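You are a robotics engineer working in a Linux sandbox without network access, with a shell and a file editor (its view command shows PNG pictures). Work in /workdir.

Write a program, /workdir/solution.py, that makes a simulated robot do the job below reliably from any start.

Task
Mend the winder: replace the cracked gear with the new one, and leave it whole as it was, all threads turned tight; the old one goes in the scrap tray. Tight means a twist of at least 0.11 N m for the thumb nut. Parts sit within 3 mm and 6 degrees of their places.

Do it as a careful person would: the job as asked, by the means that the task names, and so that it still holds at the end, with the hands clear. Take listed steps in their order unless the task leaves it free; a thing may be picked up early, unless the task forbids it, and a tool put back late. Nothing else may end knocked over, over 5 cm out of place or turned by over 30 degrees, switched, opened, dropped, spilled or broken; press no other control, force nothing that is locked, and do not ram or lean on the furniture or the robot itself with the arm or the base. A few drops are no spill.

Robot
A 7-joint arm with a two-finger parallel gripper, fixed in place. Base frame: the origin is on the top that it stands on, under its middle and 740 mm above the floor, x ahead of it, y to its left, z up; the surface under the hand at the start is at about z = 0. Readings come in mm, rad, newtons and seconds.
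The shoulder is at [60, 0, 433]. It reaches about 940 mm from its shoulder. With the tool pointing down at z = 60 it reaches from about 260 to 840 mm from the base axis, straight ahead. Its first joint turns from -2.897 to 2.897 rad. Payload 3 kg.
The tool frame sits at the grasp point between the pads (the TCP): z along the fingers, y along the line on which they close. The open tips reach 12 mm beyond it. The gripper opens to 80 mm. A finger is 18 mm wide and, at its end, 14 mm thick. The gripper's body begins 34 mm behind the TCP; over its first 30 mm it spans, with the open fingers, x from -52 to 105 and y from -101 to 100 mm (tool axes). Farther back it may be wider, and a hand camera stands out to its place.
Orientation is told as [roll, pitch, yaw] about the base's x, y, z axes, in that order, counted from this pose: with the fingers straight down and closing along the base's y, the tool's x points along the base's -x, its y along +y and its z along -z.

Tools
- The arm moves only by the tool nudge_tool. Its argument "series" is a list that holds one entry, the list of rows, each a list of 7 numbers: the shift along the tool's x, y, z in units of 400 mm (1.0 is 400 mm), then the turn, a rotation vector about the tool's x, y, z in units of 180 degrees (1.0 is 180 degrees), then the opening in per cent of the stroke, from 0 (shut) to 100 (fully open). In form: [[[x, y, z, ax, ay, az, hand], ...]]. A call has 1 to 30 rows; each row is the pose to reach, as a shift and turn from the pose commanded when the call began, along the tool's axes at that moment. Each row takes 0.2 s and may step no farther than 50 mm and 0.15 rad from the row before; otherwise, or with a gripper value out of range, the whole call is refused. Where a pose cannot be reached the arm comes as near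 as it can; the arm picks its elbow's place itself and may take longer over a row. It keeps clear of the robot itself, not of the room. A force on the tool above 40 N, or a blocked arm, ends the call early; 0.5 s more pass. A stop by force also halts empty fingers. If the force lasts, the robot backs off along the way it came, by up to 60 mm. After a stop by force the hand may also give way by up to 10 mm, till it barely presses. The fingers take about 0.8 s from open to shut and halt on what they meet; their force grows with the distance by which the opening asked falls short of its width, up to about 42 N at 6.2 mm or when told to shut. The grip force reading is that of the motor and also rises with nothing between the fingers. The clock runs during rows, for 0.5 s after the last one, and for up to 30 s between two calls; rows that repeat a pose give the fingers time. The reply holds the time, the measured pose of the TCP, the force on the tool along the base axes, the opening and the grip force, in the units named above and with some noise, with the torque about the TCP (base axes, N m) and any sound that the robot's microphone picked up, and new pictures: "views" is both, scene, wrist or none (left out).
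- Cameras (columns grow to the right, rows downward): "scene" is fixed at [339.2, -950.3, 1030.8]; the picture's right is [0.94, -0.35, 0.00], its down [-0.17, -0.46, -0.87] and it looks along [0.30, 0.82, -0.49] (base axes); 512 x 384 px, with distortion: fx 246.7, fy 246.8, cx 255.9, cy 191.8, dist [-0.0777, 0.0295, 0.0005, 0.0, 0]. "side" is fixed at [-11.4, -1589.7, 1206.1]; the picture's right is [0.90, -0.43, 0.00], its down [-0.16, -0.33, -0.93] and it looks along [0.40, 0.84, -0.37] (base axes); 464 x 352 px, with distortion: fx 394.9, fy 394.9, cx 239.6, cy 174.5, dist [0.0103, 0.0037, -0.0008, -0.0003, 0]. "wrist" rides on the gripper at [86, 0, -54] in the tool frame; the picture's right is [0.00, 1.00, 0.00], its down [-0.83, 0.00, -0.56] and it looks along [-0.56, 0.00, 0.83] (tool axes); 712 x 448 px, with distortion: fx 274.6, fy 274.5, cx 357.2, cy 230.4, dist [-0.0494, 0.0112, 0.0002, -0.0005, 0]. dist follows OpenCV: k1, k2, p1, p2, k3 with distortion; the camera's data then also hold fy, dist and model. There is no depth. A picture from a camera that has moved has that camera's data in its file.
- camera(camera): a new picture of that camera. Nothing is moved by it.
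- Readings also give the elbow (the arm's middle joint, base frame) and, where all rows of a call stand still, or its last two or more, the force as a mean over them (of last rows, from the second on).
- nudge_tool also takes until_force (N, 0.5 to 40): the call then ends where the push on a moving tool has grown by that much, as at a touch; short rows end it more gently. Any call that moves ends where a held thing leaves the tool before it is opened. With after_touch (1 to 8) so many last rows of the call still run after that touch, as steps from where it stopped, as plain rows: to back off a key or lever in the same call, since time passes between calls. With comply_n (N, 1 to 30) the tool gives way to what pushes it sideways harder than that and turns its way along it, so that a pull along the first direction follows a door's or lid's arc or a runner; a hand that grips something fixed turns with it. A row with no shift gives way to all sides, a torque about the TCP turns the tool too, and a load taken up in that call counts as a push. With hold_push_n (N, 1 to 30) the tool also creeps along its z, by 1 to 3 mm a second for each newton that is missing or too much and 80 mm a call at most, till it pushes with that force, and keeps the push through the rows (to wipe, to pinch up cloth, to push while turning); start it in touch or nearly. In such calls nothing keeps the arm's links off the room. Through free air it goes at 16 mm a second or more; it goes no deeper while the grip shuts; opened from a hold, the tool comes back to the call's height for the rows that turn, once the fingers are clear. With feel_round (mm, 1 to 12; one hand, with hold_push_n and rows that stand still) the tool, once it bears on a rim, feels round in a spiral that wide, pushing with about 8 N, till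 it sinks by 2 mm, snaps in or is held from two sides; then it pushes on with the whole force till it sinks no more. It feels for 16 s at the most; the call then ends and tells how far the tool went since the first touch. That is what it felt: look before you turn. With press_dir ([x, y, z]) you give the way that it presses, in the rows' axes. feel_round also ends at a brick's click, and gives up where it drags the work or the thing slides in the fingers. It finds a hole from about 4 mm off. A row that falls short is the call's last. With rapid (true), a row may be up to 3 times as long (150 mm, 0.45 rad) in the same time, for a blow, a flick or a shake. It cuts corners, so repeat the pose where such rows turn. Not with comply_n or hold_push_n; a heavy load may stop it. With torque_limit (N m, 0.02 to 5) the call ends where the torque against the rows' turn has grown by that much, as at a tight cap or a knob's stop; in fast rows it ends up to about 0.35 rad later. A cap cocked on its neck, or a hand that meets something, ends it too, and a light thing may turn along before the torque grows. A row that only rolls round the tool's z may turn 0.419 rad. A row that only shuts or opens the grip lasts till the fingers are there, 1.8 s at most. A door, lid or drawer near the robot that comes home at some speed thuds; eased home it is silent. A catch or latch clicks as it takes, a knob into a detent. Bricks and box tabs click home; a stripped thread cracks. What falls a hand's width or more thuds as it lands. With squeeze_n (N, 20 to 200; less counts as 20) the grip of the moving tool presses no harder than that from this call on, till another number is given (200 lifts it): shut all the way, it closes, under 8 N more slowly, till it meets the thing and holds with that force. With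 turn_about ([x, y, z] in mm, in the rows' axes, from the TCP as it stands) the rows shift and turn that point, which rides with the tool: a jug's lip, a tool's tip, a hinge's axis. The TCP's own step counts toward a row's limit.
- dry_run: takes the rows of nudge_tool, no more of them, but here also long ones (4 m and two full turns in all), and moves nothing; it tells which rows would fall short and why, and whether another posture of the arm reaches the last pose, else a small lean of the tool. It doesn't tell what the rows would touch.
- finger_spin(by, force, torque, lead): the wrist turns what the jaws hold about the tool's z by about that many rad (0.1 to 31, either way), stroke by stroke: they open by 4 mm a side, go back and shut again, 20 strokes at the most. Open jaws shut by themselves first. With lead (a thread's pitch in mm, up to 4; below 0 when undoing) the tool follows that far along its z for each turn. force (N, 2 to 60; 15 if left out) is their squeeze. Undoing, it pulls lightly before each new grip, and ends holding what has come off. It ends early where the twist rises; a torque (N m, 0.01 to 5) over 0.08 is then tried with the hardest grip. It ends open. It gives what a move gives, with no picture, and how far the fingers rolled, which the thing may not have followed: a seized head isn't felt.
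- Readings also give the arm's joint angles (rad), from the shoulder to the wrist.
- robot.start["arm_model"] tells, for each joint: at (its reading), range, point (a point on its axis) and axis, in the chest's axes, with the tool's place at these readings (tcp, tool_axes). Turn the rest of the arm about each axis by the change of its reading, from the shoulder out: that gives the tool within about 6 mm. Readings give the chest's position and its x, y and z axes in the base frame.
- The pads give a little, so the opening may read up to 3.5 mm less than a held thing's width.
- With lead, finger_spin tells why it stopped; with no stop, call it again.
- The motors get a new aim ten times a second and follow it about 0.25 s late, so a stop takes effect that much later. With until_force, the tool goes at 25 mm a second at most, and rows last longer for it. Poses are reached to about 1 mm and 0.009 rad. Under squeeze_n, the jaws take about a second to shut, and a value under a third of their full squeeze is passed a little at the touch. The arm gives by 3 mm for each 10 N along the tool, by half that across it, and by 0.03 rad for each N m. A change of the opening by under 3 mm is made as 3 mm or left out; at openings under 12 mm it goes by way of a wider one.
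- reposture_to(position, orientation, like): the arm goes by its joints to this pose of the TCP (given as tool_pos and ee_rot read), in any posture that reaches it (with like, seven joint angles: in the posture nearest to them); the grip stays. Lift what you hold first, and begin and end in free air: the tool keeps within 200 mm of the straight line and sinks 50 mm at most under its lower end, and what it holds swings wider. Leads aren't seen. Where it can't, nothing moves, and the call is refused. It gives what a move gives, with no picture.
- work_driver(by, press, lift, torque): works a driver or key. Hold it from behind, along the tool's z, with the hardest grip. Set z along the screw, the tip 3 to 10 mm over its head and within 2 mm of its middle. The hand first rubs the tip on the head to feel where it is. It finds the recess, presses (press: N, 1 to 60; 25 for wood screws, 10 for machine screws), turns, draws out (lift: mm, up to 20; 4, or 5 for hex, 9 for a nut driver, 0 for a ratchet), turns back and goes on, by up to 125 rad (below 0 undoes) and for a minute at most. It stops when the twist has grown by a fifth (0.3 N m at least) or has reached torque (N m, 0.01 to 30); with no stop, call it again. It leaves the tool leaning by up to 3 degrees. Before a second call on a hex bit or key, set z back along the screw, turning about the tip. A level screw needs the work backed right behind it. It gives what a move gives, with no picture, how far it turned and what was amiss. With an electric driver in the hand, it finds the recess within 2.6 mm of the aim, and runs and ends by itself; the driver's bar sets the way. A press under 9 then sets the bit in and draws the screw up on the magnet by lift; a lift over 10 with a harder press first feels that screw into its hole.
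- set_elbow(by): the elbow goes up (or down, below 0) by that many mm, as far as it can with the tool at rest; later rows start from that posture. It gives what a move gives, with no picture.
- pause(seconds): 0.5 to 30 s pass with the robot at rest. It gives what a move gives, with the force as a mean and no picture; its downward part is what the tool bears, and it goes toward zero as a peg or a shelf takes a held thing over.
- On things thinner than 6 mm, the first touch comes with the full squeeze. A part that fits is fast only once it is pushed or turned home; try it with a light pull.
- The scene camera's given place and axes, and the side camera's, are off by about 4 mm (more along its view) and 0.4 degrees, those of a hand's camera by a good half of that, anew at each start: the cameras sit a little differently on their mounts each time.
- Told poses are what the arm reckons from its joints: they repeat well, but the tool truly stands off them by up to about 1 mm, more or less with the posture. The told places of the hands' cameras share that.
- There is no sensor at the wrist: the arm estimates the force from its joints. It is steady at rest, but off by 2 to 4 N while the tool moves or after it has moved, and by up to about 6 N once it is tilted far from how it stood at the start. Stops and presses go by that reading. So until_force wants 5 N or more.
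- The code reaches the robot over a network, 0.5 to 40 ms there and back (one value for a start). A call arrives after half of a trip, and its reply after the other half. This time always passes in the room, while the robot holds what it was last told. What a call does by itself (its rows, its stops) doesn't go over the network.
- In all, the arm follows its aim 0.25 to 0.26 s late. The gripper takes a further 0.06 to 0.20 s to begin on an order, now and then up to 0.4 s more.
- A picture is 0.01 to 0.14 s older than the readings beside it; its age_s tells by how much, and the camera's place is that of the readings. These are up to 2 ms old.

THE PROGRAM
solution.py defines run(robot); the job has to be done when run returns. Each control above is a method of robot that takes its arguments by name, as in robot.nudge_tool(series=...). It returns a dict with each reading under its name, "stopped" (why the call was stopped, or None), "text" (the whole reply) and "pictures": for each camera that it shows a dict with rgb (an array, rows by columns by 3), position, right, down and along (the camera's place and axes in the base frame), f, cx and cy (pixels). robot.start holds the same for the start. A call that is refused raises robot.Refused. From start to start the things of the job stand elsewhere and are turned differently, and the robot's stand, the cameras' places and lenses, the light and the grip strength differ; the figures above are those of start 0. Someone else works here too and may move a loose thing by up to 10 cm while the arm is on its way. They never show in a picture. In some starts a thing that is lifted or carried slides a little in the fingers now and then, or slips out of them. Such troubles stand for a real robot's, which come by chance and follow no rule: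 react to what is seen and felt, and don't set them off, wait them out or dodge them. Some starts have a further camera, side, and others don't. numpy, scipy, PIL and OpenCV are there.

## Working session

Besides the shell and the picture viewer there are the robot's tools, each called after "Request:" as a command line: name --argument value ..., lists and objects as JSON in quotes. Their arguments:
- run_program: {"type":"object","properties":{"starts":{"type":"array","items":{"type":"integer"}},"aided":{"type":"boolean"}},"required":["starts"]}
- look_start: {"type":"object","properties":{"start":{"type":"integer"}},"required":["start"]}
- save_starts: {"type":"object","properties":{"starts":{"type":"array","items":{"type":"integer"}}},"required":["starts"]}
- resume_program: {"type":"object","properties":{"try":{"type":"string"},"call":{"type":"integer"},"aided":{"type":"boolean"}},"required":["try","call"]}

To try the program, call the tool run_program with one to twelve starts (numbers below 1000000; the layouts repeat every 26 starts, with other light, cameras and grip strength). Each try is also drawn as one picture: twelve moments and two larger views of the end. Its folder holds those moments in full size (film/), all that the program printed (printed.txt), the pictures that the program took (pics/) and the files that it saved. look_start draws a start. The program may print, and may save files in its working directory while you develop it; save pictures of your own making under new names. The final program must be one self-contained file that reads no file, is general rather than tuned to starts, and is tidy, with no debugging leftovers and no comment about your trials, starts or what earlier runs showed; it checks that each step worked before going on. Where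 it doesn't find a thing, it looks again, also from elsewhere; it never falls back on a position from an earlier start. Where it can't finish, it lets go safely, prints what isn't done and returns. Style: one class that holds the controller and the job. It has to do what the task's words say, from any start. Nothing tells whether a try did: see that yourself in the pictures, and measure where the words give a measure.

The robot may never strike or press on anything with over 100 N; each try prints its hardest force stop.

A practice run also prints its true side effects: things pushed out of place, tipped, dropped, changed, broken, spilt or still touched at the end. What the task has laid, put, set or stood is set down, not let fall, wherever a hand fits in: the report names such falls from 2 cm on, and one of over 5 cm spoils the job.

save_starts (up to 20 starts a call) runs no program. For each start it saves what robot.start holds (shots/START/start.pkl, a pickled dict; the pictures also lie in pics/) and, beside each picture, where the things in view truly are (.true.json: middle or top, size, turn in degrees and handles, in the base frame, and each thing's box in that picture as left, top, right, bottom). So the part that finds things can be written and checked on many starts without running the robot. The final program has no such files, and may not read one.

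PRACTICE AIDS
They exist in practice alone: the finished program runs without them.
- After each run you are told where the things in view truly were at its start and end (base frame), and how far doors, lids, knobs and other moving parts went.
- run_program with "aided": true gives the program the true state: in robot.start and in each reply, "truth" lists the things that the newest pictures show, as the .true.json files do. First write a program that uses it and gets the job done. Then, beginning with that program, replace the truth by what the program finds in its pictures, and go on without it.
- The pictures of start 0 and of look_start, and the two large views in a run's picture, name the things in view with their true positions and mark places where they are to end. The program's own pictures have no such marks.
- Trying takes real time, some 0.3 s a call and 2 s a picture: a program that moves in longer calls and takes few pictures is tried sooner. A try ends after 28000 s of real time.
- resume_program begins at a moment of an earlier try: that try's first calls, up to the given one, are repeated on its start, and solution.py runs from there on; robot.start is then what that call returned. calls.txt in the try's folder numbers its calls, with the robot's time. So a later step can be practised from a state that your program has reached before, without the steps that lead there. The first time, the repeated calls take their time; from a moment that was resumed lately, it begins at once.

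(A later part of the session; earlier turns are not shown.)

```bash
cd /workdir && cat src/c_robot.py; cat runs/066_start455/printed.txt | tail -30
```

```text
# The robot

FIRST_JOINT = np.array([60.0, 0.0])
DOWN = np.diag([-1.0, 1.0, -1.0])
REACH = 762
SHOULDER_HEIGHT, UPPER_ARM, FOREARM, FOREARM_KINK = 433, 326.6, 392.8, 0.21
HAND_UNDERSIDE = np.array(
    [(x, y, -34) for x in (-26, -9, 9, 26) for y in np.linspace(-101, 101, 13)]
    + [(x, y, -51) for x in (-55, 45, 65, 85, 104) for y in np.linspace(-45, 45, 6)]
    + [(55 * np.cos(a), 55 * np.sin(a), z) for a in np.arange(8) * np.pi / 4 for z in (-110, -200)])
FOREARM_UNDERSIDE = np.array(
    [(back, *side) for back in (-55, 0, 55, 110) for side in ((-55, 35), (-25, 70), (30, 70), (90, 68), (132, 40))]
    + [(back, *side) for back in (170, 230, 300) for side in ((-55, 35), (0, 70), (75, 40))])
STAND_SPAN = np.array([(-200, -125), (150, 215)])
STAND = Record(shape=[block('finger', *STAND_SPAN.T, [(0, 70), (0, 100)])], pose=np.eye(4))


def hand_pose(position, heading, lean=0.0):
    """The tool pointing down with its camera facing along heading, and leaning its fingers that way."""
    return pose(position, turn([0, 0, heading]) @ turn([0, -lean, 0]) @ DOWN)


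def heading_of(tool):
    return yaw_of(tool[:3, :3] @ DOWN)


def backed(tool, distance):
    return tool @ pose([0, 0, -distance])


def bearing_of(point):
    return np.arctan2(point[1] - FIRST_JOINT[1], point[0] - FIRST_JOINT[0])


def radius_of(point):
    return np.linalg.norm(point[..., :2] - FIRST_JOINT, axis=-1)


def point_at(radius, bearing, height):
    return np.array([*(FIRST_JOINT + radius * np.array([np.cos(bearing), np.sin(bearing)])), height])


def to_polar(tool):
    """Radius, bearing, height, two tilts and the twist, which is counted within the last joint's range."""
    bearing = bearing_of(tool[:3, 3])
    axes = turn([0, 0, -bearing]) @ tool[:3, :3] @ DOWN
    tilt = np.array([-axes[1, 2], axes[0, 2], 0]) / np.sinc(tilt_of(axes) / np.pi)
    twist = wrap(yaw_of(turn(-tilt) @ axes) - np.pi / 4) + np.pi / 4
    return np.array([radius_of(tool[:3, 3]), bearing, tool[2, 3], tilt[0], tilt[1], twist])


def from_polar(polar):
    axes = turn([0, 0, polar[1]]) @ turn([polar[3], polar[4], 0]) @ turn([0, 0, polar[5]]) @ DOWN
    return pose(point_at(*polar[:3]), axes)


def paced(path, step):
    """Points along a polar path that are a row apart."""
    poses = [from_polar(point) for point in path]
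    progress = np.cumsum([0] + [max(distance / step, angle / 0.13) for distance, angle in map(apart, poses, poses[1:])])
    marks = np.linspace(0, progress[-1], int(progress[-1]) + 2)[1:]
    return np.column_stack([np.interp(marks, progress, column) for column in path.T])


def off_stand(point):
    """The level step from the robot's stand to a point."""
    return np.append(point[:2] - np.clip(point[:2], *STAND_SPAN), 0)


def clearance(heights, tool, points):
    """The least height above the map of points that ride with the tool."""
    points = apply(tool, points)
    return (points[:, 2] - read_map(heights, points)).min()


def hand_points(gap):
    """The low points of the hand with its fingers and its camera's line of sight, in the tool's frame."""
    fingers = [(x, side * (gap / 2 + y), z) for y, z in ((0, 12), (14, 12), (0, -8), (18, -8))
               for x in (-9, 9) for side in (-1, 1)]
    return np.concatenate([HAND_UNDERSIDE, fingers, [(26, 0, -16), (44, 0, -28)]])


def wrist_of(tool):
    flange = apply(tool, [0, 0, -207])
    outward = np.cross(tool[:3, 2], turn([0, 0, bearing_of(flange)])[:, 1])
    return flange - 88 * outward / np.linalg.norm(outward)


def cramp(tool):
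    """By how much the wrist would be nearer to the shoulder than the folded elbow allows."""
    return max(220 - np.linalg.norm(wrist_of(tool) - point_at(0, 0, SHOULDER_HEIGHT)), 0)


def is_over_table(tool):
    """Tells whether the hand's body and the wrist stay above the table."""
    return apply(tool, HAND_UNDERSIDE)[:, 2].min() > 0 and wrist_of(tool)[2] > 80 and tilt_of(tool[:3, :3] @ DOWN) < 1.1


def posture(tool):
    """The wrist's frame (back along the forearm, left, down), and how far the tool is bent down and left from there."""
    wrist = wrist_of(tool)
    out, up = radius_of(wrist), wrist[2] - SHOULDER_HEIGHT
    span = np.hypot(out, up)
    corner = np.arccos(min((span ** 2 + FOREARM ** 2 - UPPER_ARM ** 2) / (2 * FOREARM * span), 1))
    slope = np.arctan2(out, up) + corner + FOREARM_KINK - np.pi / 2
    axes = turn([0, 0, bearing_of(wrist)]) @ turn([0, slope, 0]) @ DOWN
    back, left, down = tool[:3, 2] @ axes
    return pose(wrist, axes), np.arctan2(down, -back), left


def strain(heights, tool):
    """A cost for a wrist that is too low, too far out or bent too far, and for a forearm too near to something."""
    wrist, down, left = posture(tool)
    span = np.linalg.norm(wrist[:3, 3] - point_at(0, 0, SHOULDER_HEIGHT))
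    return (0.1 * max(110 - wrist[2, 3], 0) + 0.1 * max(span - 705, 0) + 15 * max(abs(left) - 0.4 - down, 0)
            + 0.3 * max(15 - headroom(heights, tool), 0))


def headroom(heights, tool):
    """The forearm's least height above the map; it rolls as the tool leans aside."""
    wrist, down, left = posture(tool)
    roll = np.arctan2(-left, max(down, 0) + 0.2)
    return clearance(heights, wrist @ pose(axes=turn([roll, 0, 0])), FOREARM_UNDERSIDE)


def lack_of_height(heights, tool, points):
    """By how much the hand has to rise for its points and the forearm to pass safely over the map."""
    return max(22 - clearance(heights, tool, points), 15 - headroom(heights, tool))


def eased(tool):
    """A pose for looking, moved away from the robot till the arm has room."""
    return from_polar(to_polar(tool) + [1.3 * cramp(tool), 0, 0, 0, 0, 0])


def effort(heights, tool, points):
    """A cost for a pose of the hand: awkward for the arm, or with its points too near to something."""
    twist, tilt = to_polar(tool)[5], tilt_of(tool[:3, :3] @ DOWN)
    return (abs(twist - 0.2) + 8 * max(abs(twist - np.pi / 4) - 2.3, 0) + tilt + 2 * tilt ** 2 + strain(heights, tool)
            + 0.04 * cramp(raised(tool, 45)) + 0.7 * max(3 - clearance(heights, tool, points), 0))


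# The job's things

def holds(point, rise, headings, leans, depths=(0,)):
    """Poses of the hand round a point of a part; the more it leans, the more the point rises."""
    return np.array([backed(hand_pose(np.add(point, [0, 0, rise * abs(lean)]), heading, lean), depth)
                     for heading in headings for lean in leans for depth in depths])


def edgewise(point, leans, depths):
    """Poses of the hand that close along a part's axis."""
    return pose(point, turn([np.pi / 2, 0, 0])) @ holds((0, 0, 0), 0, (0, np.pi), leans, depths)


def part(shape, seat, entry, grasp, width, gape, symmetry, usual, slanted, steady):
    """A part of the winder.

    seat: its place on the plate; entry: how far above that it meets its axle; grasp, width, gape: where the fingers
    close, on what width and from what opening; symmetry: how many of its yaws are as good as one another; usual,
    slanted: its holds when it stands, and sets of holds for when it has fallen; steady: the tilt from which it
    rights itself.
    """
    return Record(shape=shape, seat=np.array(seat, float), entry=entry, grasp=np.array(grasp, float), width=width,
                  gape=gape, symmetry=symmetry, usual=usual, slanted=np.concatenate(slanted), steady=steady, pose=None)


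def known_things():
    any_way, flats, leans = np.arange(-12, 12) * np.pi / 12, (np.arange(8) + 0.5) * np.pi / 4, (0, -0.3, -0.55)
    hub, spindle, handle, lobes, slants = (0, 0, 26), (0, 0, 95), (45.3, 0, 35), (0, 0, 18), np.linspace(-3, 3, 41)
    ring, steep, level = (0, 0, 4.7), slants[np.abs(np.sin(slants)) < 0.6], slants[np.abs(np.cos(slants)) < 0.6]
    gear = (0, 0, 21), 54, hub, 29.5, 54, 4, holds(hub, 6, any_way, leans), [holds(hub, 6, any_way, slants[16:25])], 0.5
    things = {
        'cracked gear': part(gear_shape('yellow', 'hole'), *gear),
        'new gear': part(gear_shape('white', 'bore'), *gear),
        'bobbin': part(bobbin_shape(), (-81, 0, 21), 49, spindle, 32, 56, 1, holds(spindle, 0, any_way, [0]),
                       [holds(spindle, -6, any_way, slants, (0, 5)), holds((0, 0, 62), 0, any_way, level, [3])], 0.25),
        'crank': part(crank_shape(), (0, 0, 56.3), 18.5, handle, 17.5, 42, 1,
                      holds(handle, -6, any_way[5:20], (*leans, 0.3, 0.55)),
                      [holds(handle, -6, any_way, slants, (0, 5, 9)), holds(ring, 0, (0, np.pi), slants, (4, 9)),
                       edgewise(ring, steep, (4, 12)), edgewise((18, 0, 4.7), steep, (4, 9))], 0.27),
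        'nut': part(nut_shape(), (0, 0, 67), 8, lobes, 25.4, 41, 8, holds(lobes, 0, flats, [0]),
                    [holds(lobes, -5.5, flats, slants, (0, 4, 8)), edgewise((0, 0, 9), slants, (5, 8))], 0.5),
        'plate': Record(shape=plate_shape(), symmetry=1, pose=None),
        'guide': Record(shape=[lathe('steel', [(13, 18.5), (13, 92)], GUIDE, 8)], pose=None),
        'tray': Record(shape=tray_shape(), symmetry=1, pose=None),
        'leaflet': Record(shape=leaflet_shape(), pose=None)}
    whole = sum((moved(things[name].shape, at_rest(name, things[name].seat)) for name in FITTED), plate_shape())
    return dict(things, winder=Record(shape=whole, symmetry=1, pose=None))


def tipped(angle):
    """The crank, drooping over the edge of the gear's hub."""
    return pose([14.5, 0, 0], turn([0, angle, 0])) @ pose([-14.5, 0, 0])


def at_rest(name, seat):
    """A part's pose on the plate."""
    return pose(seat) @ tipped(0.07 if name == 'crank' else 0)


FITTED = ('cracked gear', 'bobbin', 'crank', 'nut')
SURVEY_HEIGHT = 380
TRAY_FLOOR = 4
GUIDE = (-162, 0)
PITCH = 1.0
GEAR_TEETH, PINION_TEETH = 40, 14
SWING = np.pi / 4
MOST_STROKES = 50
LIGHT_SQUEEZE, FIRM_SQUEEZE, FULL_SQUEEZE = 20, 28, 200
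TIGHT = 0.22
ATTEMPTS = 8
RIPPLE = {'cracked gear': np.pi / 20, 'new gear': np.pi / 20, 'nut': np.pi / 4}
FOUND = 0.55
WIDE = (20, 13, 8, 5, 3, 2)
ROUGH = (30, 30, 0.1, 0.001, 0.001, 0.2)
RESTING = (6, 6, 0.7, 0.004, 0.004, 0.15)
LEVEL = (3, 3, 3, 0.004, 0.004, 0.15)
LOOSE = (3, 3, 3, 0.08, 0.08, 0.15)
FALLEN = (5, 5, 5, 0.2, 0.2, 0.2)


class Trouble(Exception):
    """A step did not work; it may be tried again."""


Trouble: the new gear slipped out of the fingers.
Trouble: the arm did not get through.
Trouble: the bobbin slipped out of the fingers.
Trouble: the crank lies differently.
Trouble: the crank slipped out of the fingers.
Trouble: the fingers did not get round the crank.
Trouble: the fingers did not get round the crank.
Trouble: the fingers did not get round the crank.
Trouble: the crank is out of reach.
Trouble: the crank is out of reach.
Trouble: the arm did not get there.
LEFT ['fit the crank', 'screw the nut on']
```

```bash
cd /workdir && cat src/a_head.py; cat dev/mk.sh; ls dev
```

```text
"""Mends the winder: takes it apart, scraps the cracked gear and builds it up again on the new one.

Lengths are in mm and angles in rad; a pose is a 4 x 4 matrix in the robot's base frame. Things are
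found by their colours, then measured by fitting their outlines to the wrist camera's pictures.
"""
from contextlib import suppress
from itertools import product
from operator import itemgetter
from types import SimpleNamespace as Record

import cv2
import numpy as np
from scipy.spatial import ConvexHull
from scipy.spatial.transform import Rotation

COLOURS = {
    'table': (118, 140, 172), 'plate': (115, 80, 62), 'brass': (160, 120, 35),
    'steel': (160, 158, 162), 'yellow': (182, 148, 70), 'white': (220, 220, 218),
    'red': (162, 62, 57), 'wood': (170, 128, 86), 'green': (48, 88, 66),
    'hole': (35, 24, 14), 'bore': (62, 58, 50), 'tray': (106, 110, 115), 'finger': (50, 50, 52)}
STUFF = {name: number for number, name in enumerate(COLOURS)}


# Poses

def turn(vector):
    return cv2.Rodrigues(np.array(vector, float))[0]


def pose(position=(0, 0, 0), axes=np.eye(3)):
    matrix = np.eye(4)
    matrix[:3, :3], matrix[:3, 3] = axes, position
    return matrix


def upright(position, yaw):
    return pose(position, turn([0, 0, yaw]))


def raised(matrix, height):
    return pose([0, 0, height]) @ matrix


def apply(matrix, points):
    return np.asarray(points, float) @ matrix[:3, :3].T + matrix[:3, 3]


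def yaw_of(matrix):
    return np.arctan2(matrix[1, 0], matrix[0, 0])


def tilt_of(matrix):
    return np.arccos(np.clip(matrix[2, 2], -1, 1))


def wrap(angle, period=2 * np.pi):
    return (angle + period / 2) % period - period / 2


def apart(first, second):
    """The distance and the angle between two poses."""
    return (np.linalg.norm(first[:3, 3] - second[:3, 3]),
            Rotation.from_matrix(first[:3, :3].T @ second[:3, :3]).magnitude())


# Shapes: a shape is a list of convex bodies, each of one stuff

def solid(stuff, points):
    """A convex body with its face planes and its edges."""
    points = np.asarray(points, float)
    hull = ConvexHull(points)
    planes = hull.equations
    face, corner = np.nonzero(hull.neighbors > np.arange(len(planes))[:, None])
    other = hull.neighbors[face, corner]
    sharp = (planes[face, :3] * planes[other, :3]).sum(1) < 0.99999
    face, corner, other = face[sharp], corner[sharp], other[sharp]
    ends = np.stack([hull.simplices[face, (corner + k) % 3] for k in (1, 2)], 1)
    middle = (points.min(0) + points.max(0)) / 2
    return Record(stuff=stuff, points=points, ends=ends, middle=middle,
                  sides=np.stack([planes[face], planes[other]], 1),
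                  planes=np.unique(planes.round(6), axis=0),
                  radius=np.linalg.norm(points - middle, axis=1).max())


def lathe(stuff, profile, at=(0, 0), sides=32):
    """A round body from (radius, height) pairs."""
    angles = np.arange(sides) * 2 * np.pi / sides
    return solid(stuff, [(at[0] + r * np.cos(a), at[1] + r * np.sin(a), z) for r, z in profile for a in angles])


def block(stuff, xs, ys, profile):
    """A square-cornered body from (inset, height) pairs."""
    return solid(stuff, [(x + i * inset, y + j * inset, z) for inset, z in profile
                         for x, i in zip(xs, (1, -1)) for y, j in zip(ys, (1, -1))])


def moved(shape, matrix):
    return [solid(body.stuff, apply(matrix, body.points)) for body in shape]


def ring_of(body, count, phase=0.0):
    return [moved([body], upright((0, 0, 0), 2 * np.pi * (k + phase) / count))[0] for k in range(count)]


def plate_shape():
    """The winder's foot, with the gear's axle at the origin and the bobbin's behind it."""
    return ([block('plate', (-205, 114.8), (-52, 52), [(2.7, 0), (0, 2.7), (0, 14.1), (1.3, 17.2), (4.4, 18.5)]),
             lathe('steel', [(4, 21), (4, 66)], sides=16),
             lathe('steel', [(3, 66), (3, 74.2), (2.3, 74.9)], sides=16),
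             lathe('steel', [(4, 21), (4, 68), (2.5, 70)], (-81, 0), 16)]
            + [lathe('brass', [(12, 18.5), (12, 21)], (x, 0), 24) for x in (0, -81)]
            + [lathe('steel', [(5.5, 18.5), (5.5, 19), (3.3, 19.1)], (x, y), 16)
               for x in (-191.7, 101.4) for y in (-38, 38)])


def gear_shape(stuff, bore):
    tooth = [(r, side * half, z) for r, full, tapered in ((55, 3.6, 2.0), (62.7, 1.0, 0.55)) for side in (-1, 1)
             for half, z in ((tapered, 0), (full, 3.1), (full, 8.8), (tapered, 11.9))]
    return [lathe(stuff, [(57, 0), (57, 11.9)], sides=80), lathe(stuff, [(14.5, 11.9), (14.5, 35.5)]),
            block(stuff, (-7.8, 7.8), (-7.8, 7.8), [(0, 35.5), (0, 42), (0.8, 44)]),
            block(bore, (-4.33, 4.33), (-4.33, 4.33), [(0, 44), (0, 44.05)])] + ring_of(solid(stuff, tooth), 40)


def blank_shape(stuff):
    """A gear without its teeth, which are easily taken for one another."""
    return [lathe(stuff, [(59.5, 0), (59.5, 11.9)], sides=48)]


def bobbin_shape():
    return [lathe('red', [(21, 0), (21, 16.5)], sides=14), lathe('red', [(46, 16.5), (46, 20.7)], sides=64),
            lathe('wood', [(20.2, 20.7), (15.25, 108.9), (13.6, 112)])]


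def crank_shape():
    return (ring_of(block('green', (8.35, 14.9), (-14.9, 14.9), [(0, 0), (0, 9.4)]), 4)
            + [block('green', (14.9, 55), (-7.8, 7.8), [(0, 0.4), (0, 9)]),
               lathe('wood', [(5.6, 9), (8.9, 15.2), (8.9, 42.1), (7.7, 44.7)], (45.3, 0), 24)])


def nut_shape():
    """Eight lobes, with a flat between two of them facing each axis."""
    cos, sin = np.cos(np.pi / 8), np.sin(np.pi / 8)
    lobe = [point for inset, z in ((0, 4.5), (0, 15.9), (1.9, 18)) for side in (-1, 1) for point in (
        (13.65 - inset, side * 0.95, z), ((12.65 - inset) * cos, side * (12.65 - inset) * sin, z))]
    return (ring_of(solid('brass', lobe + [(0, 0, 4.5), (0, 0, 18)]), 8, 0.5)
            + [lathe('brass', [(9.3, 0), (9.3, 4.5)], sides=16), lathe('hole', [(3, -0.05), (3, 18.05)], sides=16)])


def tray_shape():
    end = np.array([(74, 70, 0), (79, 70, 0), (80, 74, 22), (83.5, 74, 22)])
    wall, corner = solid('tray', [*end, *end * [1, -1, 1]]), solid('tray', [*end, *end[:, [1, 0, 2]], (81, 81, 22)])
    return ring_of(wall, 4) + ring_of(corner, 4) + [block('tray', (-76, 76), (-76, 76), [(0, 0), (0, 4)]),
                                                    block('white', (-45, 45), (16, 44), [(0, 4), (0, 4.1)])]


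def on_leaflet(x, z):
    return x, 0.56 * z - 96, z


def leaflet_shape():
    """A board that leans back over its foot, in strips so that the map can follow its slope."""
    levels = np.linspace(0, 265, 13)
    strips = [[np.add(on_leaflet(x, z), [0, back, 0]) for x in (-210, 210) for z in strip for back in (0, 3)]
              for strip in zip(levels, levels[1:])]
    return [solid('white', strip) for strip in strips] + [block('white', (-160, 160), (-90, 96), [(0, 0), (0, 2)])]


def leaflet_marks():
    """The blank margin of the leaflet's face, and the table in front of it."""
    along = np.linspace(-200, 200, 15)
    margin = [(x, z) for x in along for z in (12, 255)] + [(x, z) for x in (-200, 200) for z in (12, 36, 60, 120, 180)]
    table = [(x, -110, 0) for x in along] + [(x, y, 0) for x in (-228, 228) for y in (-110, -96, -80)]
    return {STUFF['white']: np.array([on_leaflet(*spot) for spot in margin]), STUFF['table']: np.array(table)}


def finger_shape(gap):
    """The fingers in the tool frame, a little oversize: they hide what lies behind them."""
    links = ([(0, 13, 10.5), (16, 13, 10.5), (0, -13, 10.5), (19, -13, 10.5)],
             [(2, -13, 11), (19, -13, 11), (2, -45, 14), (34, -45, 14)])
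    return [solid('finger', [(end * half, side * (gap / 2 + y), z) for y, z, half in link for end in (-1, 1)])
            for side in (-1, 1) for link in links]


def corners_of(thing):
    return apply(thing.pose, np.concatenate([body.points for body in thing.shape]))


def lowest_of(shape, place):
    return corners_of(Record(shape=shape, pose=place))[:, 2].min()


# Maps of the table

CELL = 4.0
MAP_POINTS = np.mgrid[-1100:1100:CELL, -1100:1100:CELL, 0:1].transpose(1, 2, 3, 0)[:, :, 0]


def cells_of(points):
    return np.clip(np.round((points[..., :2] - MAP_POINTS[0, 0, :2]) / CELL).astype(int), 0, len(MAP_POINTS) - 1)


def read_map(chart, points):
    cells = cells_of(points)
    return chart[cells[..., 0], cells[..., 1]]


def distance_to(mask):
    return cv2.distanceTransform((~mask).astype(np.uint8), cv2.DIST_L2, 5) * CELL


def widened(chart, radius):
    size = 2 * int(radius / CELL) + 1
    return cv2.dilate(chart, cv2.getStructuringElement(cv2.MORPH_ELLIPSE, (size, size)))


def height_map(things):
    heights = np.zeros(MAP_POINTS.shape[:2], np.float32)
    bodies = [apply(thing.pose, body.points) for thing in things for body in thing.shape]
    for points in sorted(bodies, key=lambda body: body[:, 2].max()):
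        cv2.fillConvexPoly(heights, cv2.convexHull(cells_of(points)[:, ::-1].astype(np.int32)), points[:, 2].max())
    return heights


#!/bin/bash
cd /workdir; cat src/[a-d]_*.py > solution.py
[ "$1" = clean ] || cat dev/w0.py dev/${1:-run0}.py >> solution.py
python -m py_compile solution.py
P.json
a.png
b.png
base.py
col.py
conv.py
crop.py
det.py
dr.py
ed.py
exp.py
geo.py
geofit.py
groups.pkl
hem.py
last.sh
lay.py
lib.py
maps.py
mk.sh
nuts.pkl
nuts.py
nuts2.pkl
pk.py
redo.py
run0.py
shapes.py
sm.py
st.py
summ.py
t.py
t2.py
unused.py
vis.py
w0.png
w0.py
w1.png
w2.png
wrap.py
x1.py
x2.py
x3.py
```

```bash
cd /workdir && ls runs/066_start455/pics | tail -50 | tr '\n' ' '; cat dev/w0.py dev/x3.py dev/run0.py; cat dev/lib.py
```

```text
522_wrist.json 522_wrist.png 531_wrist.json 531_wrist.png 540_wrist.json 540_wrist.png 548_wrist.json 548_wrist.png 557_wrist.json 557_wrist.png 559_wrist.json 559_wrist.png 561_wrist.json 561_wrist.png 567_wrist.json 567_wrist.png 575_wrist.json 575_wrist.png 578_wrist.json 578_wrist.png 581_wrist.json 581_wrist.png 587_wrist.json 587_wrist.png 589_wrist.json 589_wrist.png 592_wrist.json 592_wrist.png 597_wrist.json 597_wrist.png 605_wrist.json 605_wrist.png 608_wrist.json 608_wrist.png 611_wrist.json 611_wrist.png 617_wrist.json 617_wrist.png 619_wrist.json 619_wrist.png 622_wrist.json 622_wrist.png 627_wrist.json 627_wrist.png 635_wrist.json 635_wrist.png 638_wrist.json 638_wrist.png 641_wrist.json 641_wrist.png 

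# ---- development wrapper
import pickle, time, os, glob, traceback, sys
np.set_printoptions(precision=2, suppress=True, linewidth=200)
LOG = open('log.txt', 'w', buffering=1)
def log(*a): print(*a, file=LOG)
def show(p): return 'None' if p is None else f'({p[0,3]:.1f},{p[1,3]:.1f},{p[2,3]:.1f} y{np.degrees(yaw_of(p)):.1f} t{np.degrees(tilt_of(p)):.1f})'
LIMIT = [900]; VERBOSE = [0]
class Counting:
    def __init__(s, robot, n): s.r = robot; s.n = n; s.start = robot.start if robot.start['time'] == 0 else dict(robot.start, pictures=dict(wrist=dict(rgb=np.ascontiguousarray(cv2.imread(sorted(glob.glob('/workdir/runs/*_' + os.getcwd().split('_')[-1] + '/pics/000_wrist.png'))[0])[..., ::-1])))); s.Refused = robot.Refused
    def __getattr__(s, name):
        def call(**kw):
            s.n += 1
            if s.n > LIMIT[0]: raise SystemExit('too many calls')
            r = getattr(s.r, name)(**kw)
            if VERBOSE[0] and name != 'dry_run':
                log(f'   <{s.n}> t{r["time"]:.1f} n{len(kw.get("series", [[]])[0])}', r['tool_pos'], 'yaw %.1f' % np.degrees(r['ee_rot'][2]), 'gap', r['finger_gap'], 'F', r['force'], 'T', r['ft_torque'][2], 'grip', r['grip_force'], str(r.get('stopped') or '')[:60])
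            elif name != 'dry_run' and (r.get('stopped') or any(w in r['text'] for w in ('short', 'sound', 'heard', 'thud', 'click', 'crack'))):
                log(f'   [{s.n}] {name}', {k: v for k, v in kw.items() if k != 'series'}, 'STOP' if r.get('stopped') else '', ' | '.join(x for x in r['text'].split('\n') if not x.startswith(('chest', 'elbow', 'joint', 'stops so', 'time', 'grip_f', 'ee_rot', 'pict', 'ft_t', 'finger_gap')))[:330])
            return r
        return call
class Dev(WinderMender):
    def log(self, *a): log(f'[{self.robot.n} t{self.reply["time"]:.0f}]', *a)
    def truth(self, name):
        name = {'nut': 'thumb nut', 'tray': 'scrap tray', 'winder': 'cracked gear'}.get(name, name)
        for t in self.reply.get('truth') or []:
            if t['name'] == name: return f"true {t.get('centre', t.get('top'))} y{t['yaw']} t{t.get('tilt')}"
        return ''
    def look(self):
        view = super().look()
        pickle.dump(dict(pic=self.reply['pictures']['wrist'], tool=self.tool, gap=self.reply['finger_gap'], mount=self.mount, truth=self.reply.get('truth'),
                         poses={n: t.pose for n, t in self.things.items()}, held=self.held), open(f'v{self.robot.n:03d}.pkl', 'wb'))
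        view.number = self.robot.n
        return view
    def measure(self, name, views, spread=None, guess=None):
        r = super().measure(name, views, spread, guess)
        g = self.things[name].pose if guess is None else guess
        self.best = max(self.best, r.match) if getattr(self, 'quiet', 0) else 0
        if not getattr(self, 'quiet', 0): self.log(f'  measure {name} v{views[0].number} {r.match:.2f}', show(r.pose), 'moved', r.pose[:3, 3] - g[:3, 3], self.truth(name))
        return r
    def seek(self, name, view, *a, **k):
        self.quiet = 1; r = super().seek(name, view, *a, **k); self.quiet = 0
        self.log(f'  seek {name} v{view.number} {r.match:.2f}', show(r.pose), self.truth(name))
        return r
    def travel(self, target):
        try: super().travel(target)
        finally: self.log('  travel', to_polar(target), 'q', np.array(self.reply['joint angles']))
    def plan_grasp(self, name, *a):
        g = super().plan_grasp(name, *a); self.log('  grasp', name, to_polar(g), 'hold', show(np.linalg.inv(self.things[name].pose) @ g @ pose(axes=DOWN))); return g
    def examine(self, name, middle, radius):
        self.quiet = 1; t = time.process_time(); ok = super().examine(name, middle, radius); self.quiet = 0
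        self.log(f'  examine {name} v{self.robot.n} {ok} best {self.best:.2f}', middle, radius, show(self.things[name].pose), self.truth(name), 'cpu %.1f' % (time.process_time() - t)); self.best = 0
        return ok
    best = 0
    def find_leaflet(self, views):
        t = time.process_time(); super().find_leaflet(views); self.log('  leaflet', show(self.things['leaflet'].pose), self.truth('leaflet'), 'cpu %.1f' % (time.process_time() - t))
    def attempt(self, step, *a):
        def logged(*a):
            try: step(*a)
            except (Trouble, self.robot.Refused) as e:
                self.log('TROUBLE', e); raise
        t = time.process_time()
        ok = super().attempt(logged, *a)
        names = [s[1:] for s in self.steps()]
        if ok and (step, *a) in names:
            self.save(names.index((step, *a))); log('   cpu', round(time.process_time() - t, 1), 'mount', self.mount[:3, 3])
        return ok
    first = 0
    def pull_tight(self):
        VERBOSE[0] = 1; r = super().pull_tight(); VERBOSE[0] = 0
        return r
    def let_go(self):
        self.log('  let go', self.held, show(self.things[self.held].pose), self.reply['force'], self.reply['ft_torque'], self.reply['joint angles'])
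        super().let_go()
    def save(self, k):
        pickle.dump(dict(step=k, n=self.robot.n, time=self.reply['time'], state={a: v for a, v in self.__dict__.items() if a not in ('robot', 'reply', 'things')},
                         poses={n: t.pose for n, t in self.things.items()}), open(f'state{k}.pkl', 'wb'))
        self.log(f'=== step {k} done')
def revive(robot):
    m = Dev(Counting(robot, 0)); k = 0
    if robot.start['time'] > 0:
        start = os.getcwd().split('_')[-1]
        for f in sorted(glob.glob(f'/workdir/runs/*_{start}/state*.pkl'), reverse=True):
            d = pickle.load(open(f, 'rb'))
            if abs(d['time'] - robot.start['time']) < 1.5 and np.linalg.norm(d['state']['tool'][:3, 3] - robot.start['tool_pos']) < 3:
                m.__dict__.update(d['state']); k = d['step'] + 1; m.robot.n = d['n']
                for n, p in d['poses'].items(): m.things[n].pose = p
                print('revived', f); break
        else: raise SystemExit('no state')
    return m, k
def force_state(robot, f, n=0):
    m = Dev(Counting(robot, n)); d = pickle.load(open('/workdir/runs/' + f, 'rb'))
    m.__dict__.update(d['state'])
    for k, p in d['poses'].items(): m.things[k].pose = p
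    m.take_reading(robot.start); m.opening = robot.start['finger_gap']
    return m

class Slipper(Dev):
    due = None
    def take_hold(self, name):
        super().take_hold(name)
        key = (self.step_no, name)
        self.due = None
        if key not in self.done and self.rng.random() < CHANCE:
            self.due = int(self.rng.integers(3, 36))
        self.done.add(key)
    def tighten_nut(self): self.grip(38); self.rise(60)
    def let_go(self): self.due = None; super().let_go()
    def set_down(self, g): self.due = None; super().set_down(g)
    def travel(self, t):
        super().travel(t)
        self.due = None
    def send(self, rows, **o):
        if self.held and self.due is not None and len(rows) > 1:
            if self.due >= len(rows) - 1: self.due = max(self.due - len(rows), 0)
            else:
                k, name, self.due = self.due, self.held, None
                wide = (self.held_width + 5) / 0.8
                self.held = None
                if k: super().send(rows[:k], **{})
                self.things[name].pose = self.tool @ self.in_hand
                step = np.array(rows[k][:3]) - (np.array(rows[k - 1][:3]) if k else 0)
                super().send([[*map(float, step * i * 0.5), 0, 0, 0, wide] for i in (1, 2)])
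                self.log('DROP', name, show(self.things[name].pose), 'row', k, 'd %.0f' % np.linalg.norm((self.things[name].pose - self.seats[name])[:2, 3]))
                self.held = name
                return super().send([self.row()] * 2) or True
        return super().send(rows, **o)
CHANCE = 0.7
def run(robot):
    LIMIT[0] = 2500
    m, first = revive(robot); m.__class__ = Slipper; m.done = set()
    m.rng = np.random.default_rng(int(os.getcwd().split('start')[-1]))
    steps = m.steps()[first:10]; m.step_no = first
    while steps and m.attempt(*steps[0][1:]): steps.pop(0); m.step_no += 1
    m.withdraw()
    print('LEFT', [s[0] for s in steps]); m.log('LEFT', [s[0] for s in steps])
def run(robot):
    m, first = revive(robot)
    steps = m.steps()[first:]
    while steps and m.attempt(*steps[0][1:]): steps.pop(0)
    m.withdraw()
    print('LEFT', [s[0] for s in steps]); m.log('LEFT', [s[0] for s in steps])
import os,sys,pickle,time,json
src=''.join(open('/workdir/src/'+f).read() for f in sorted(os.listdir('/workdir/src')) if f.endswith('.py') and f[0] in 'abcd')
exec(compile(src,'solution','exec'))
np.set_printoptions(precision=2,suppress=True,linewidth=170)
def draw(view,things,idx=None,sc=2,box=None):
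    im=cv2.resize(np.clip(view.rgb,0,255).astype(np.uint8),None,fx=sc,fy=sc,interpolation=cv2.INTER_CUBIC)
    for i in (range(len(things)) if idx is None else idx):
        b=outline(view,things,i)
        if not len(b.points): continue
        px=project(view,apply(things[i].pose,b.points)); off,pl=find_edges(view,px,b,2)
        for q,o,w in zip(px,off,pl):
            col=(0,255,0) if (abs(o)<0.6 and w>.5) else (0,255,255) if (abs(o)<1.2 and w>.5) else (255,0,255)
            cv2.circle(im,tuple(np.round(((q+.5)*sc-.5)*16).astype(int)),12,col,-1,cv2.LINE_AA,4)
    if box: im=im[int(box[1]*sc):int(box[3]*sc),int(box[0]*sc):int(box[2]*sc)]
    return im
def save(f,rgb): cv2.imwrite(f,np.ascontiguousarray(np.clip(rgb,0,255).astype(np.uint8)[...,::-1]))
def montage(ims,cols):
    h=max(i.shape[0] for i in ims); w=max(i.shape[1] for i in ims); rows=-(-len(ims)//cols)
    W=np.zeros((h*rows,w*cols,3),np.uint8)
    for k,i in enumerate(ims): W[(k//cols)*h:(k//cols)*h+i.shape[0],(k%cols)*w:(k%cols)*w+i.shape[1]]=i
    return W
def light_of(run):
    import glob
    f=sorted(glob.glob('/workdir/runs/*_'+run.split('_')[1]+'/pics/000_wrist.png'))[0]
    return table_colour(np.ascontiguousarray(cv2.imread(f)[...,::-1]))
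def loadview(run,n,mount=None):
    d=pickle.load(open(f'/workdir/runs/{run}/v{n:03d}.pkl','rb'))
    v=make_view(d['pic'],d['mount'] if mount is None else mount,light_of(run),[Record(shape=finger_shape(d['gap']),pose=d['tool']),STAND]); v.d=d
    return v
TH=known_things()
def scene(v,name):
    P=v.d['poses']; th=Record(shape=TH[name].shape,pose=P[name])
    return th,[Record(shape=TH[n].shape,pose=p) for n,p in P.items() if p is not None and n!=name]
def zoom(v,th,others,size=440):
    px=project(v,corners_of(th)); lo,hi=px.min(0),px.max(0); c=(lo+hi)/2; h=max((hi-lo).max()/2+10,25); sc=size/(2*h)
    c=np.clip(c,h,np.maximum(np.array([712,448])-h,h))
    return draw(v,[th]+others,[0],sc=sc,box=(c[0]-h,c[1]-h,c[0]+h,c[1]+h))
def overlay(run,n,name,spread=RESTING,size=440,guess=None):
    v=loadview(run,n); th,o=scene(v,name)
    if guess is not None: th.pose=guess
    r=fit([v],th.shape,th.pose,o,spread); th.pose=r.pose
    im=zoom(v,th,o,size).copy(); cv2.putText(im,f'{n} {r.match:.2f}',(5,20),0,.7,(255,255,255),2)
    return im
```

View /workdir/runs/066_start455/film.png

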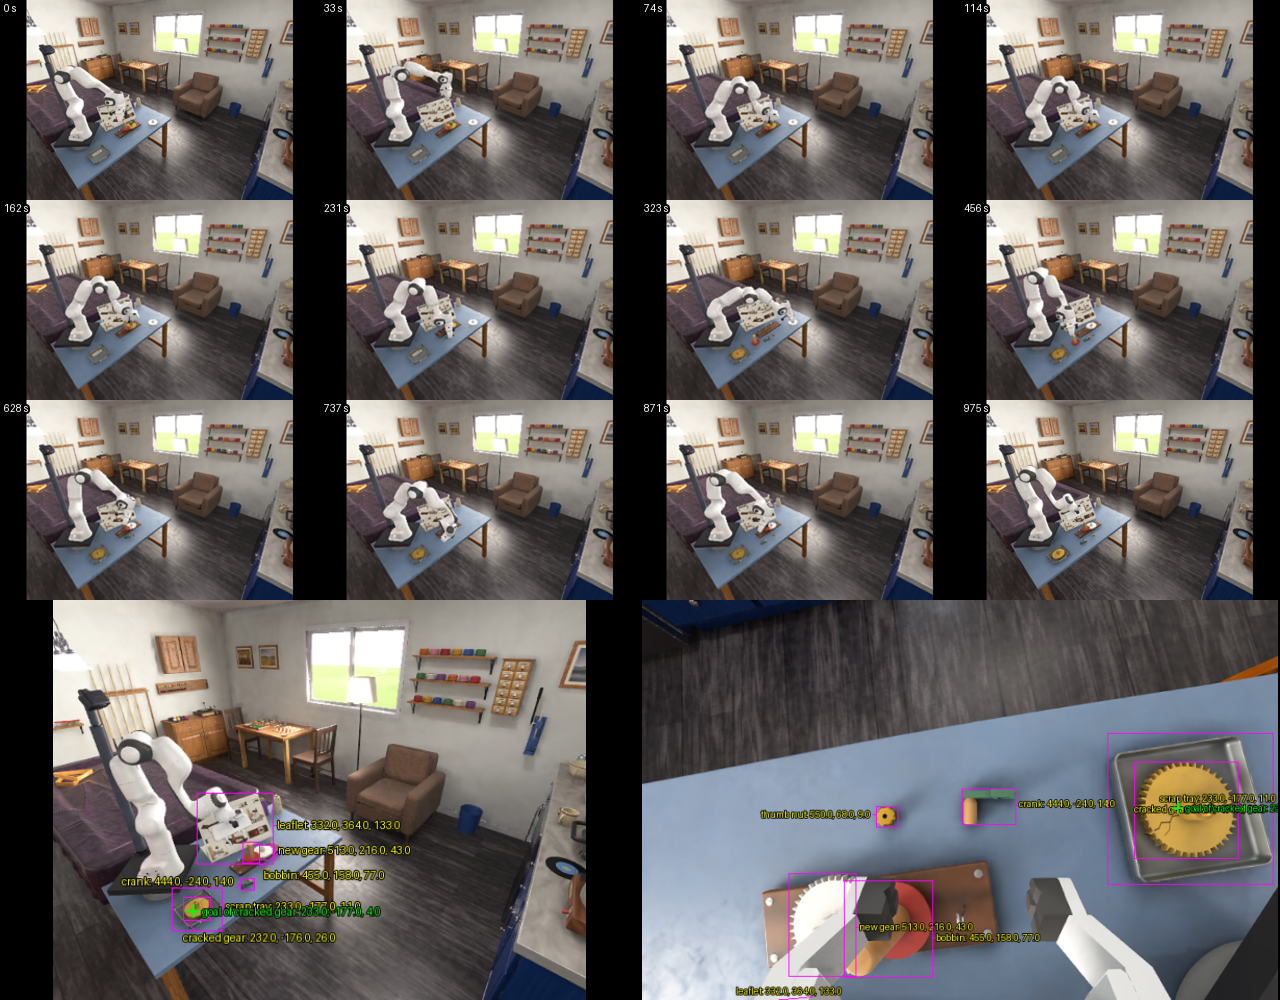

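```bash
cd /workdir && cat dev/hem.py | head -60; grep -n "^5[23][0-9]\|^55[0-9]" runs/066_start455/calls.txt | head -5 | cut -c1-200; sed -n 555,600p runs/066_start455/calls.txt | cut -c1-160
```

```text
import sys; sys.path.insert(0,'/workdir/dev')
from lib import *
class M(WinderMender):
    def __init__(s,f):
        d=pickle.load(open('/workdir/runs/'+f,'rb')); s.__dict__.update(d['state']); s.things=known_things(); s.reply=dict(finger_gap=50)
        for n,p in d['poses'].items(): s.things[n].pose=p
def dense(gap):
    P=[]
    for side in (-1,1):
        for z in np.arange(12,-35,-4):
            out=np.interp(-z,(-12,13,45),(14,18,33)); half=np.interp(-z,(-12,13,45),(9,10,13))
            P+=[(x,side*(gap/2+y),z) for x in np.linspace(-half,half,5) for y in np.linspace(0,out,5)]
    P+=[(x,y,-34) for x in np.linspace(-24,24,9) for y in np.linspace(-100,100,35)]
    P+=[(x,y,-51) for x in np.linspace(-52,104,27) for y in np.linspace(-45,45,15)]
    return np.array(P)
def depth(things,pts):
    worst=0
    for t in things:
        loc=apply(np.linalg.inv(t.pose),pts)
        for b in t.shape:
            q=loc[np.linalg.norm(loc-b.middle,axis=1)<b.radius]
            if len(q): worst=max(worst,(-(q@b.planes[:,:3].T+b.planes[:,3]).max(1)).max())
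    return worst
def hit(m,name,g,gap):
    D=dense(gap); pts=np.concatenate([apply(backed(g,d),D) for d in np.arange(0,50,5)])
    return depth([t for n,t in m.things.items() if t.pose is not None and n not in (name,'leaflet','tray')],pts)
def spots():
    for r in (29,40,52):
        for a in np.arange(0,181,30):
            p=r*np.array([np.cos(np.radians(a)),-np.sin(np.radians(a))])
            if np.linalg.norm(p-[-81,0])>58 and not (abs(p[1])<20 and p[0]>0): yield 'gear',(*p,32.9)
    for a in (0,45,90,135,180): yield 'flange',(-81+35*np.cos(np.radians(a)),-35*np.sin(np.radians(a)),41.7)
    for p in ((78,0),(65,-40),(-45,-62),(0,-72),(-135,-35)): yield 'low',(*p,18.5 if abs(p[1])<50 else 0)
520:520 851.7 s nudge_tool
521:521 852.4 s nudge_tool
522:522 853.2 s nudge_tool
523:523 855.2 s nudge_tool
524:524 856.0 s nudge_tool
555 906.3 s nudge_tool
556 907.0 s nudge_tool
557 907.8 s nudge_tool
558 918.9 s dry_run
559 920.2 s nudge_tool
560 922.2 s nudge_tool
561 924.5 s nudge_tool
562 925.2 s nudge_tool
563 929.6 s nudge_tool
564 930.4 s nudge_tool
565 931.2 s nudge_tool
566 932.5 s nudge_tool
567 933.3 s nudge_tool
568 934.5 s nudge_tool
569 934.5 s dry_run
570 935.3 s nudge_tool
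571 936.0 s nudge_tool
572 936.8 s nudge_tool
573 938.8 s nudge_tool
574 940.8 s nudge_tool
575 941.9 s nudge_tool
576 943.8 s nudge_tool
577 945.4 s nudge_tool
578 947.8 s nudge_tool
579 948.5 s nudge_tool
580 949.2 s nudge_tool
581 951.3 s nudge_tool
582 952.0 s nudge_tool
583 952.8 s nudge_tool
584 954.0 s nudge_tool
585 954.8 s nudge_tool
586 955.5 s nudge_tool
587 963.4 s dry_run
588 964.5 s nudge_tool
589 969.0 s nudge_tool
590 971.4 s nudge_tool
591 972.5 s nudge_tool
592 974.8 s nudge_tool
```

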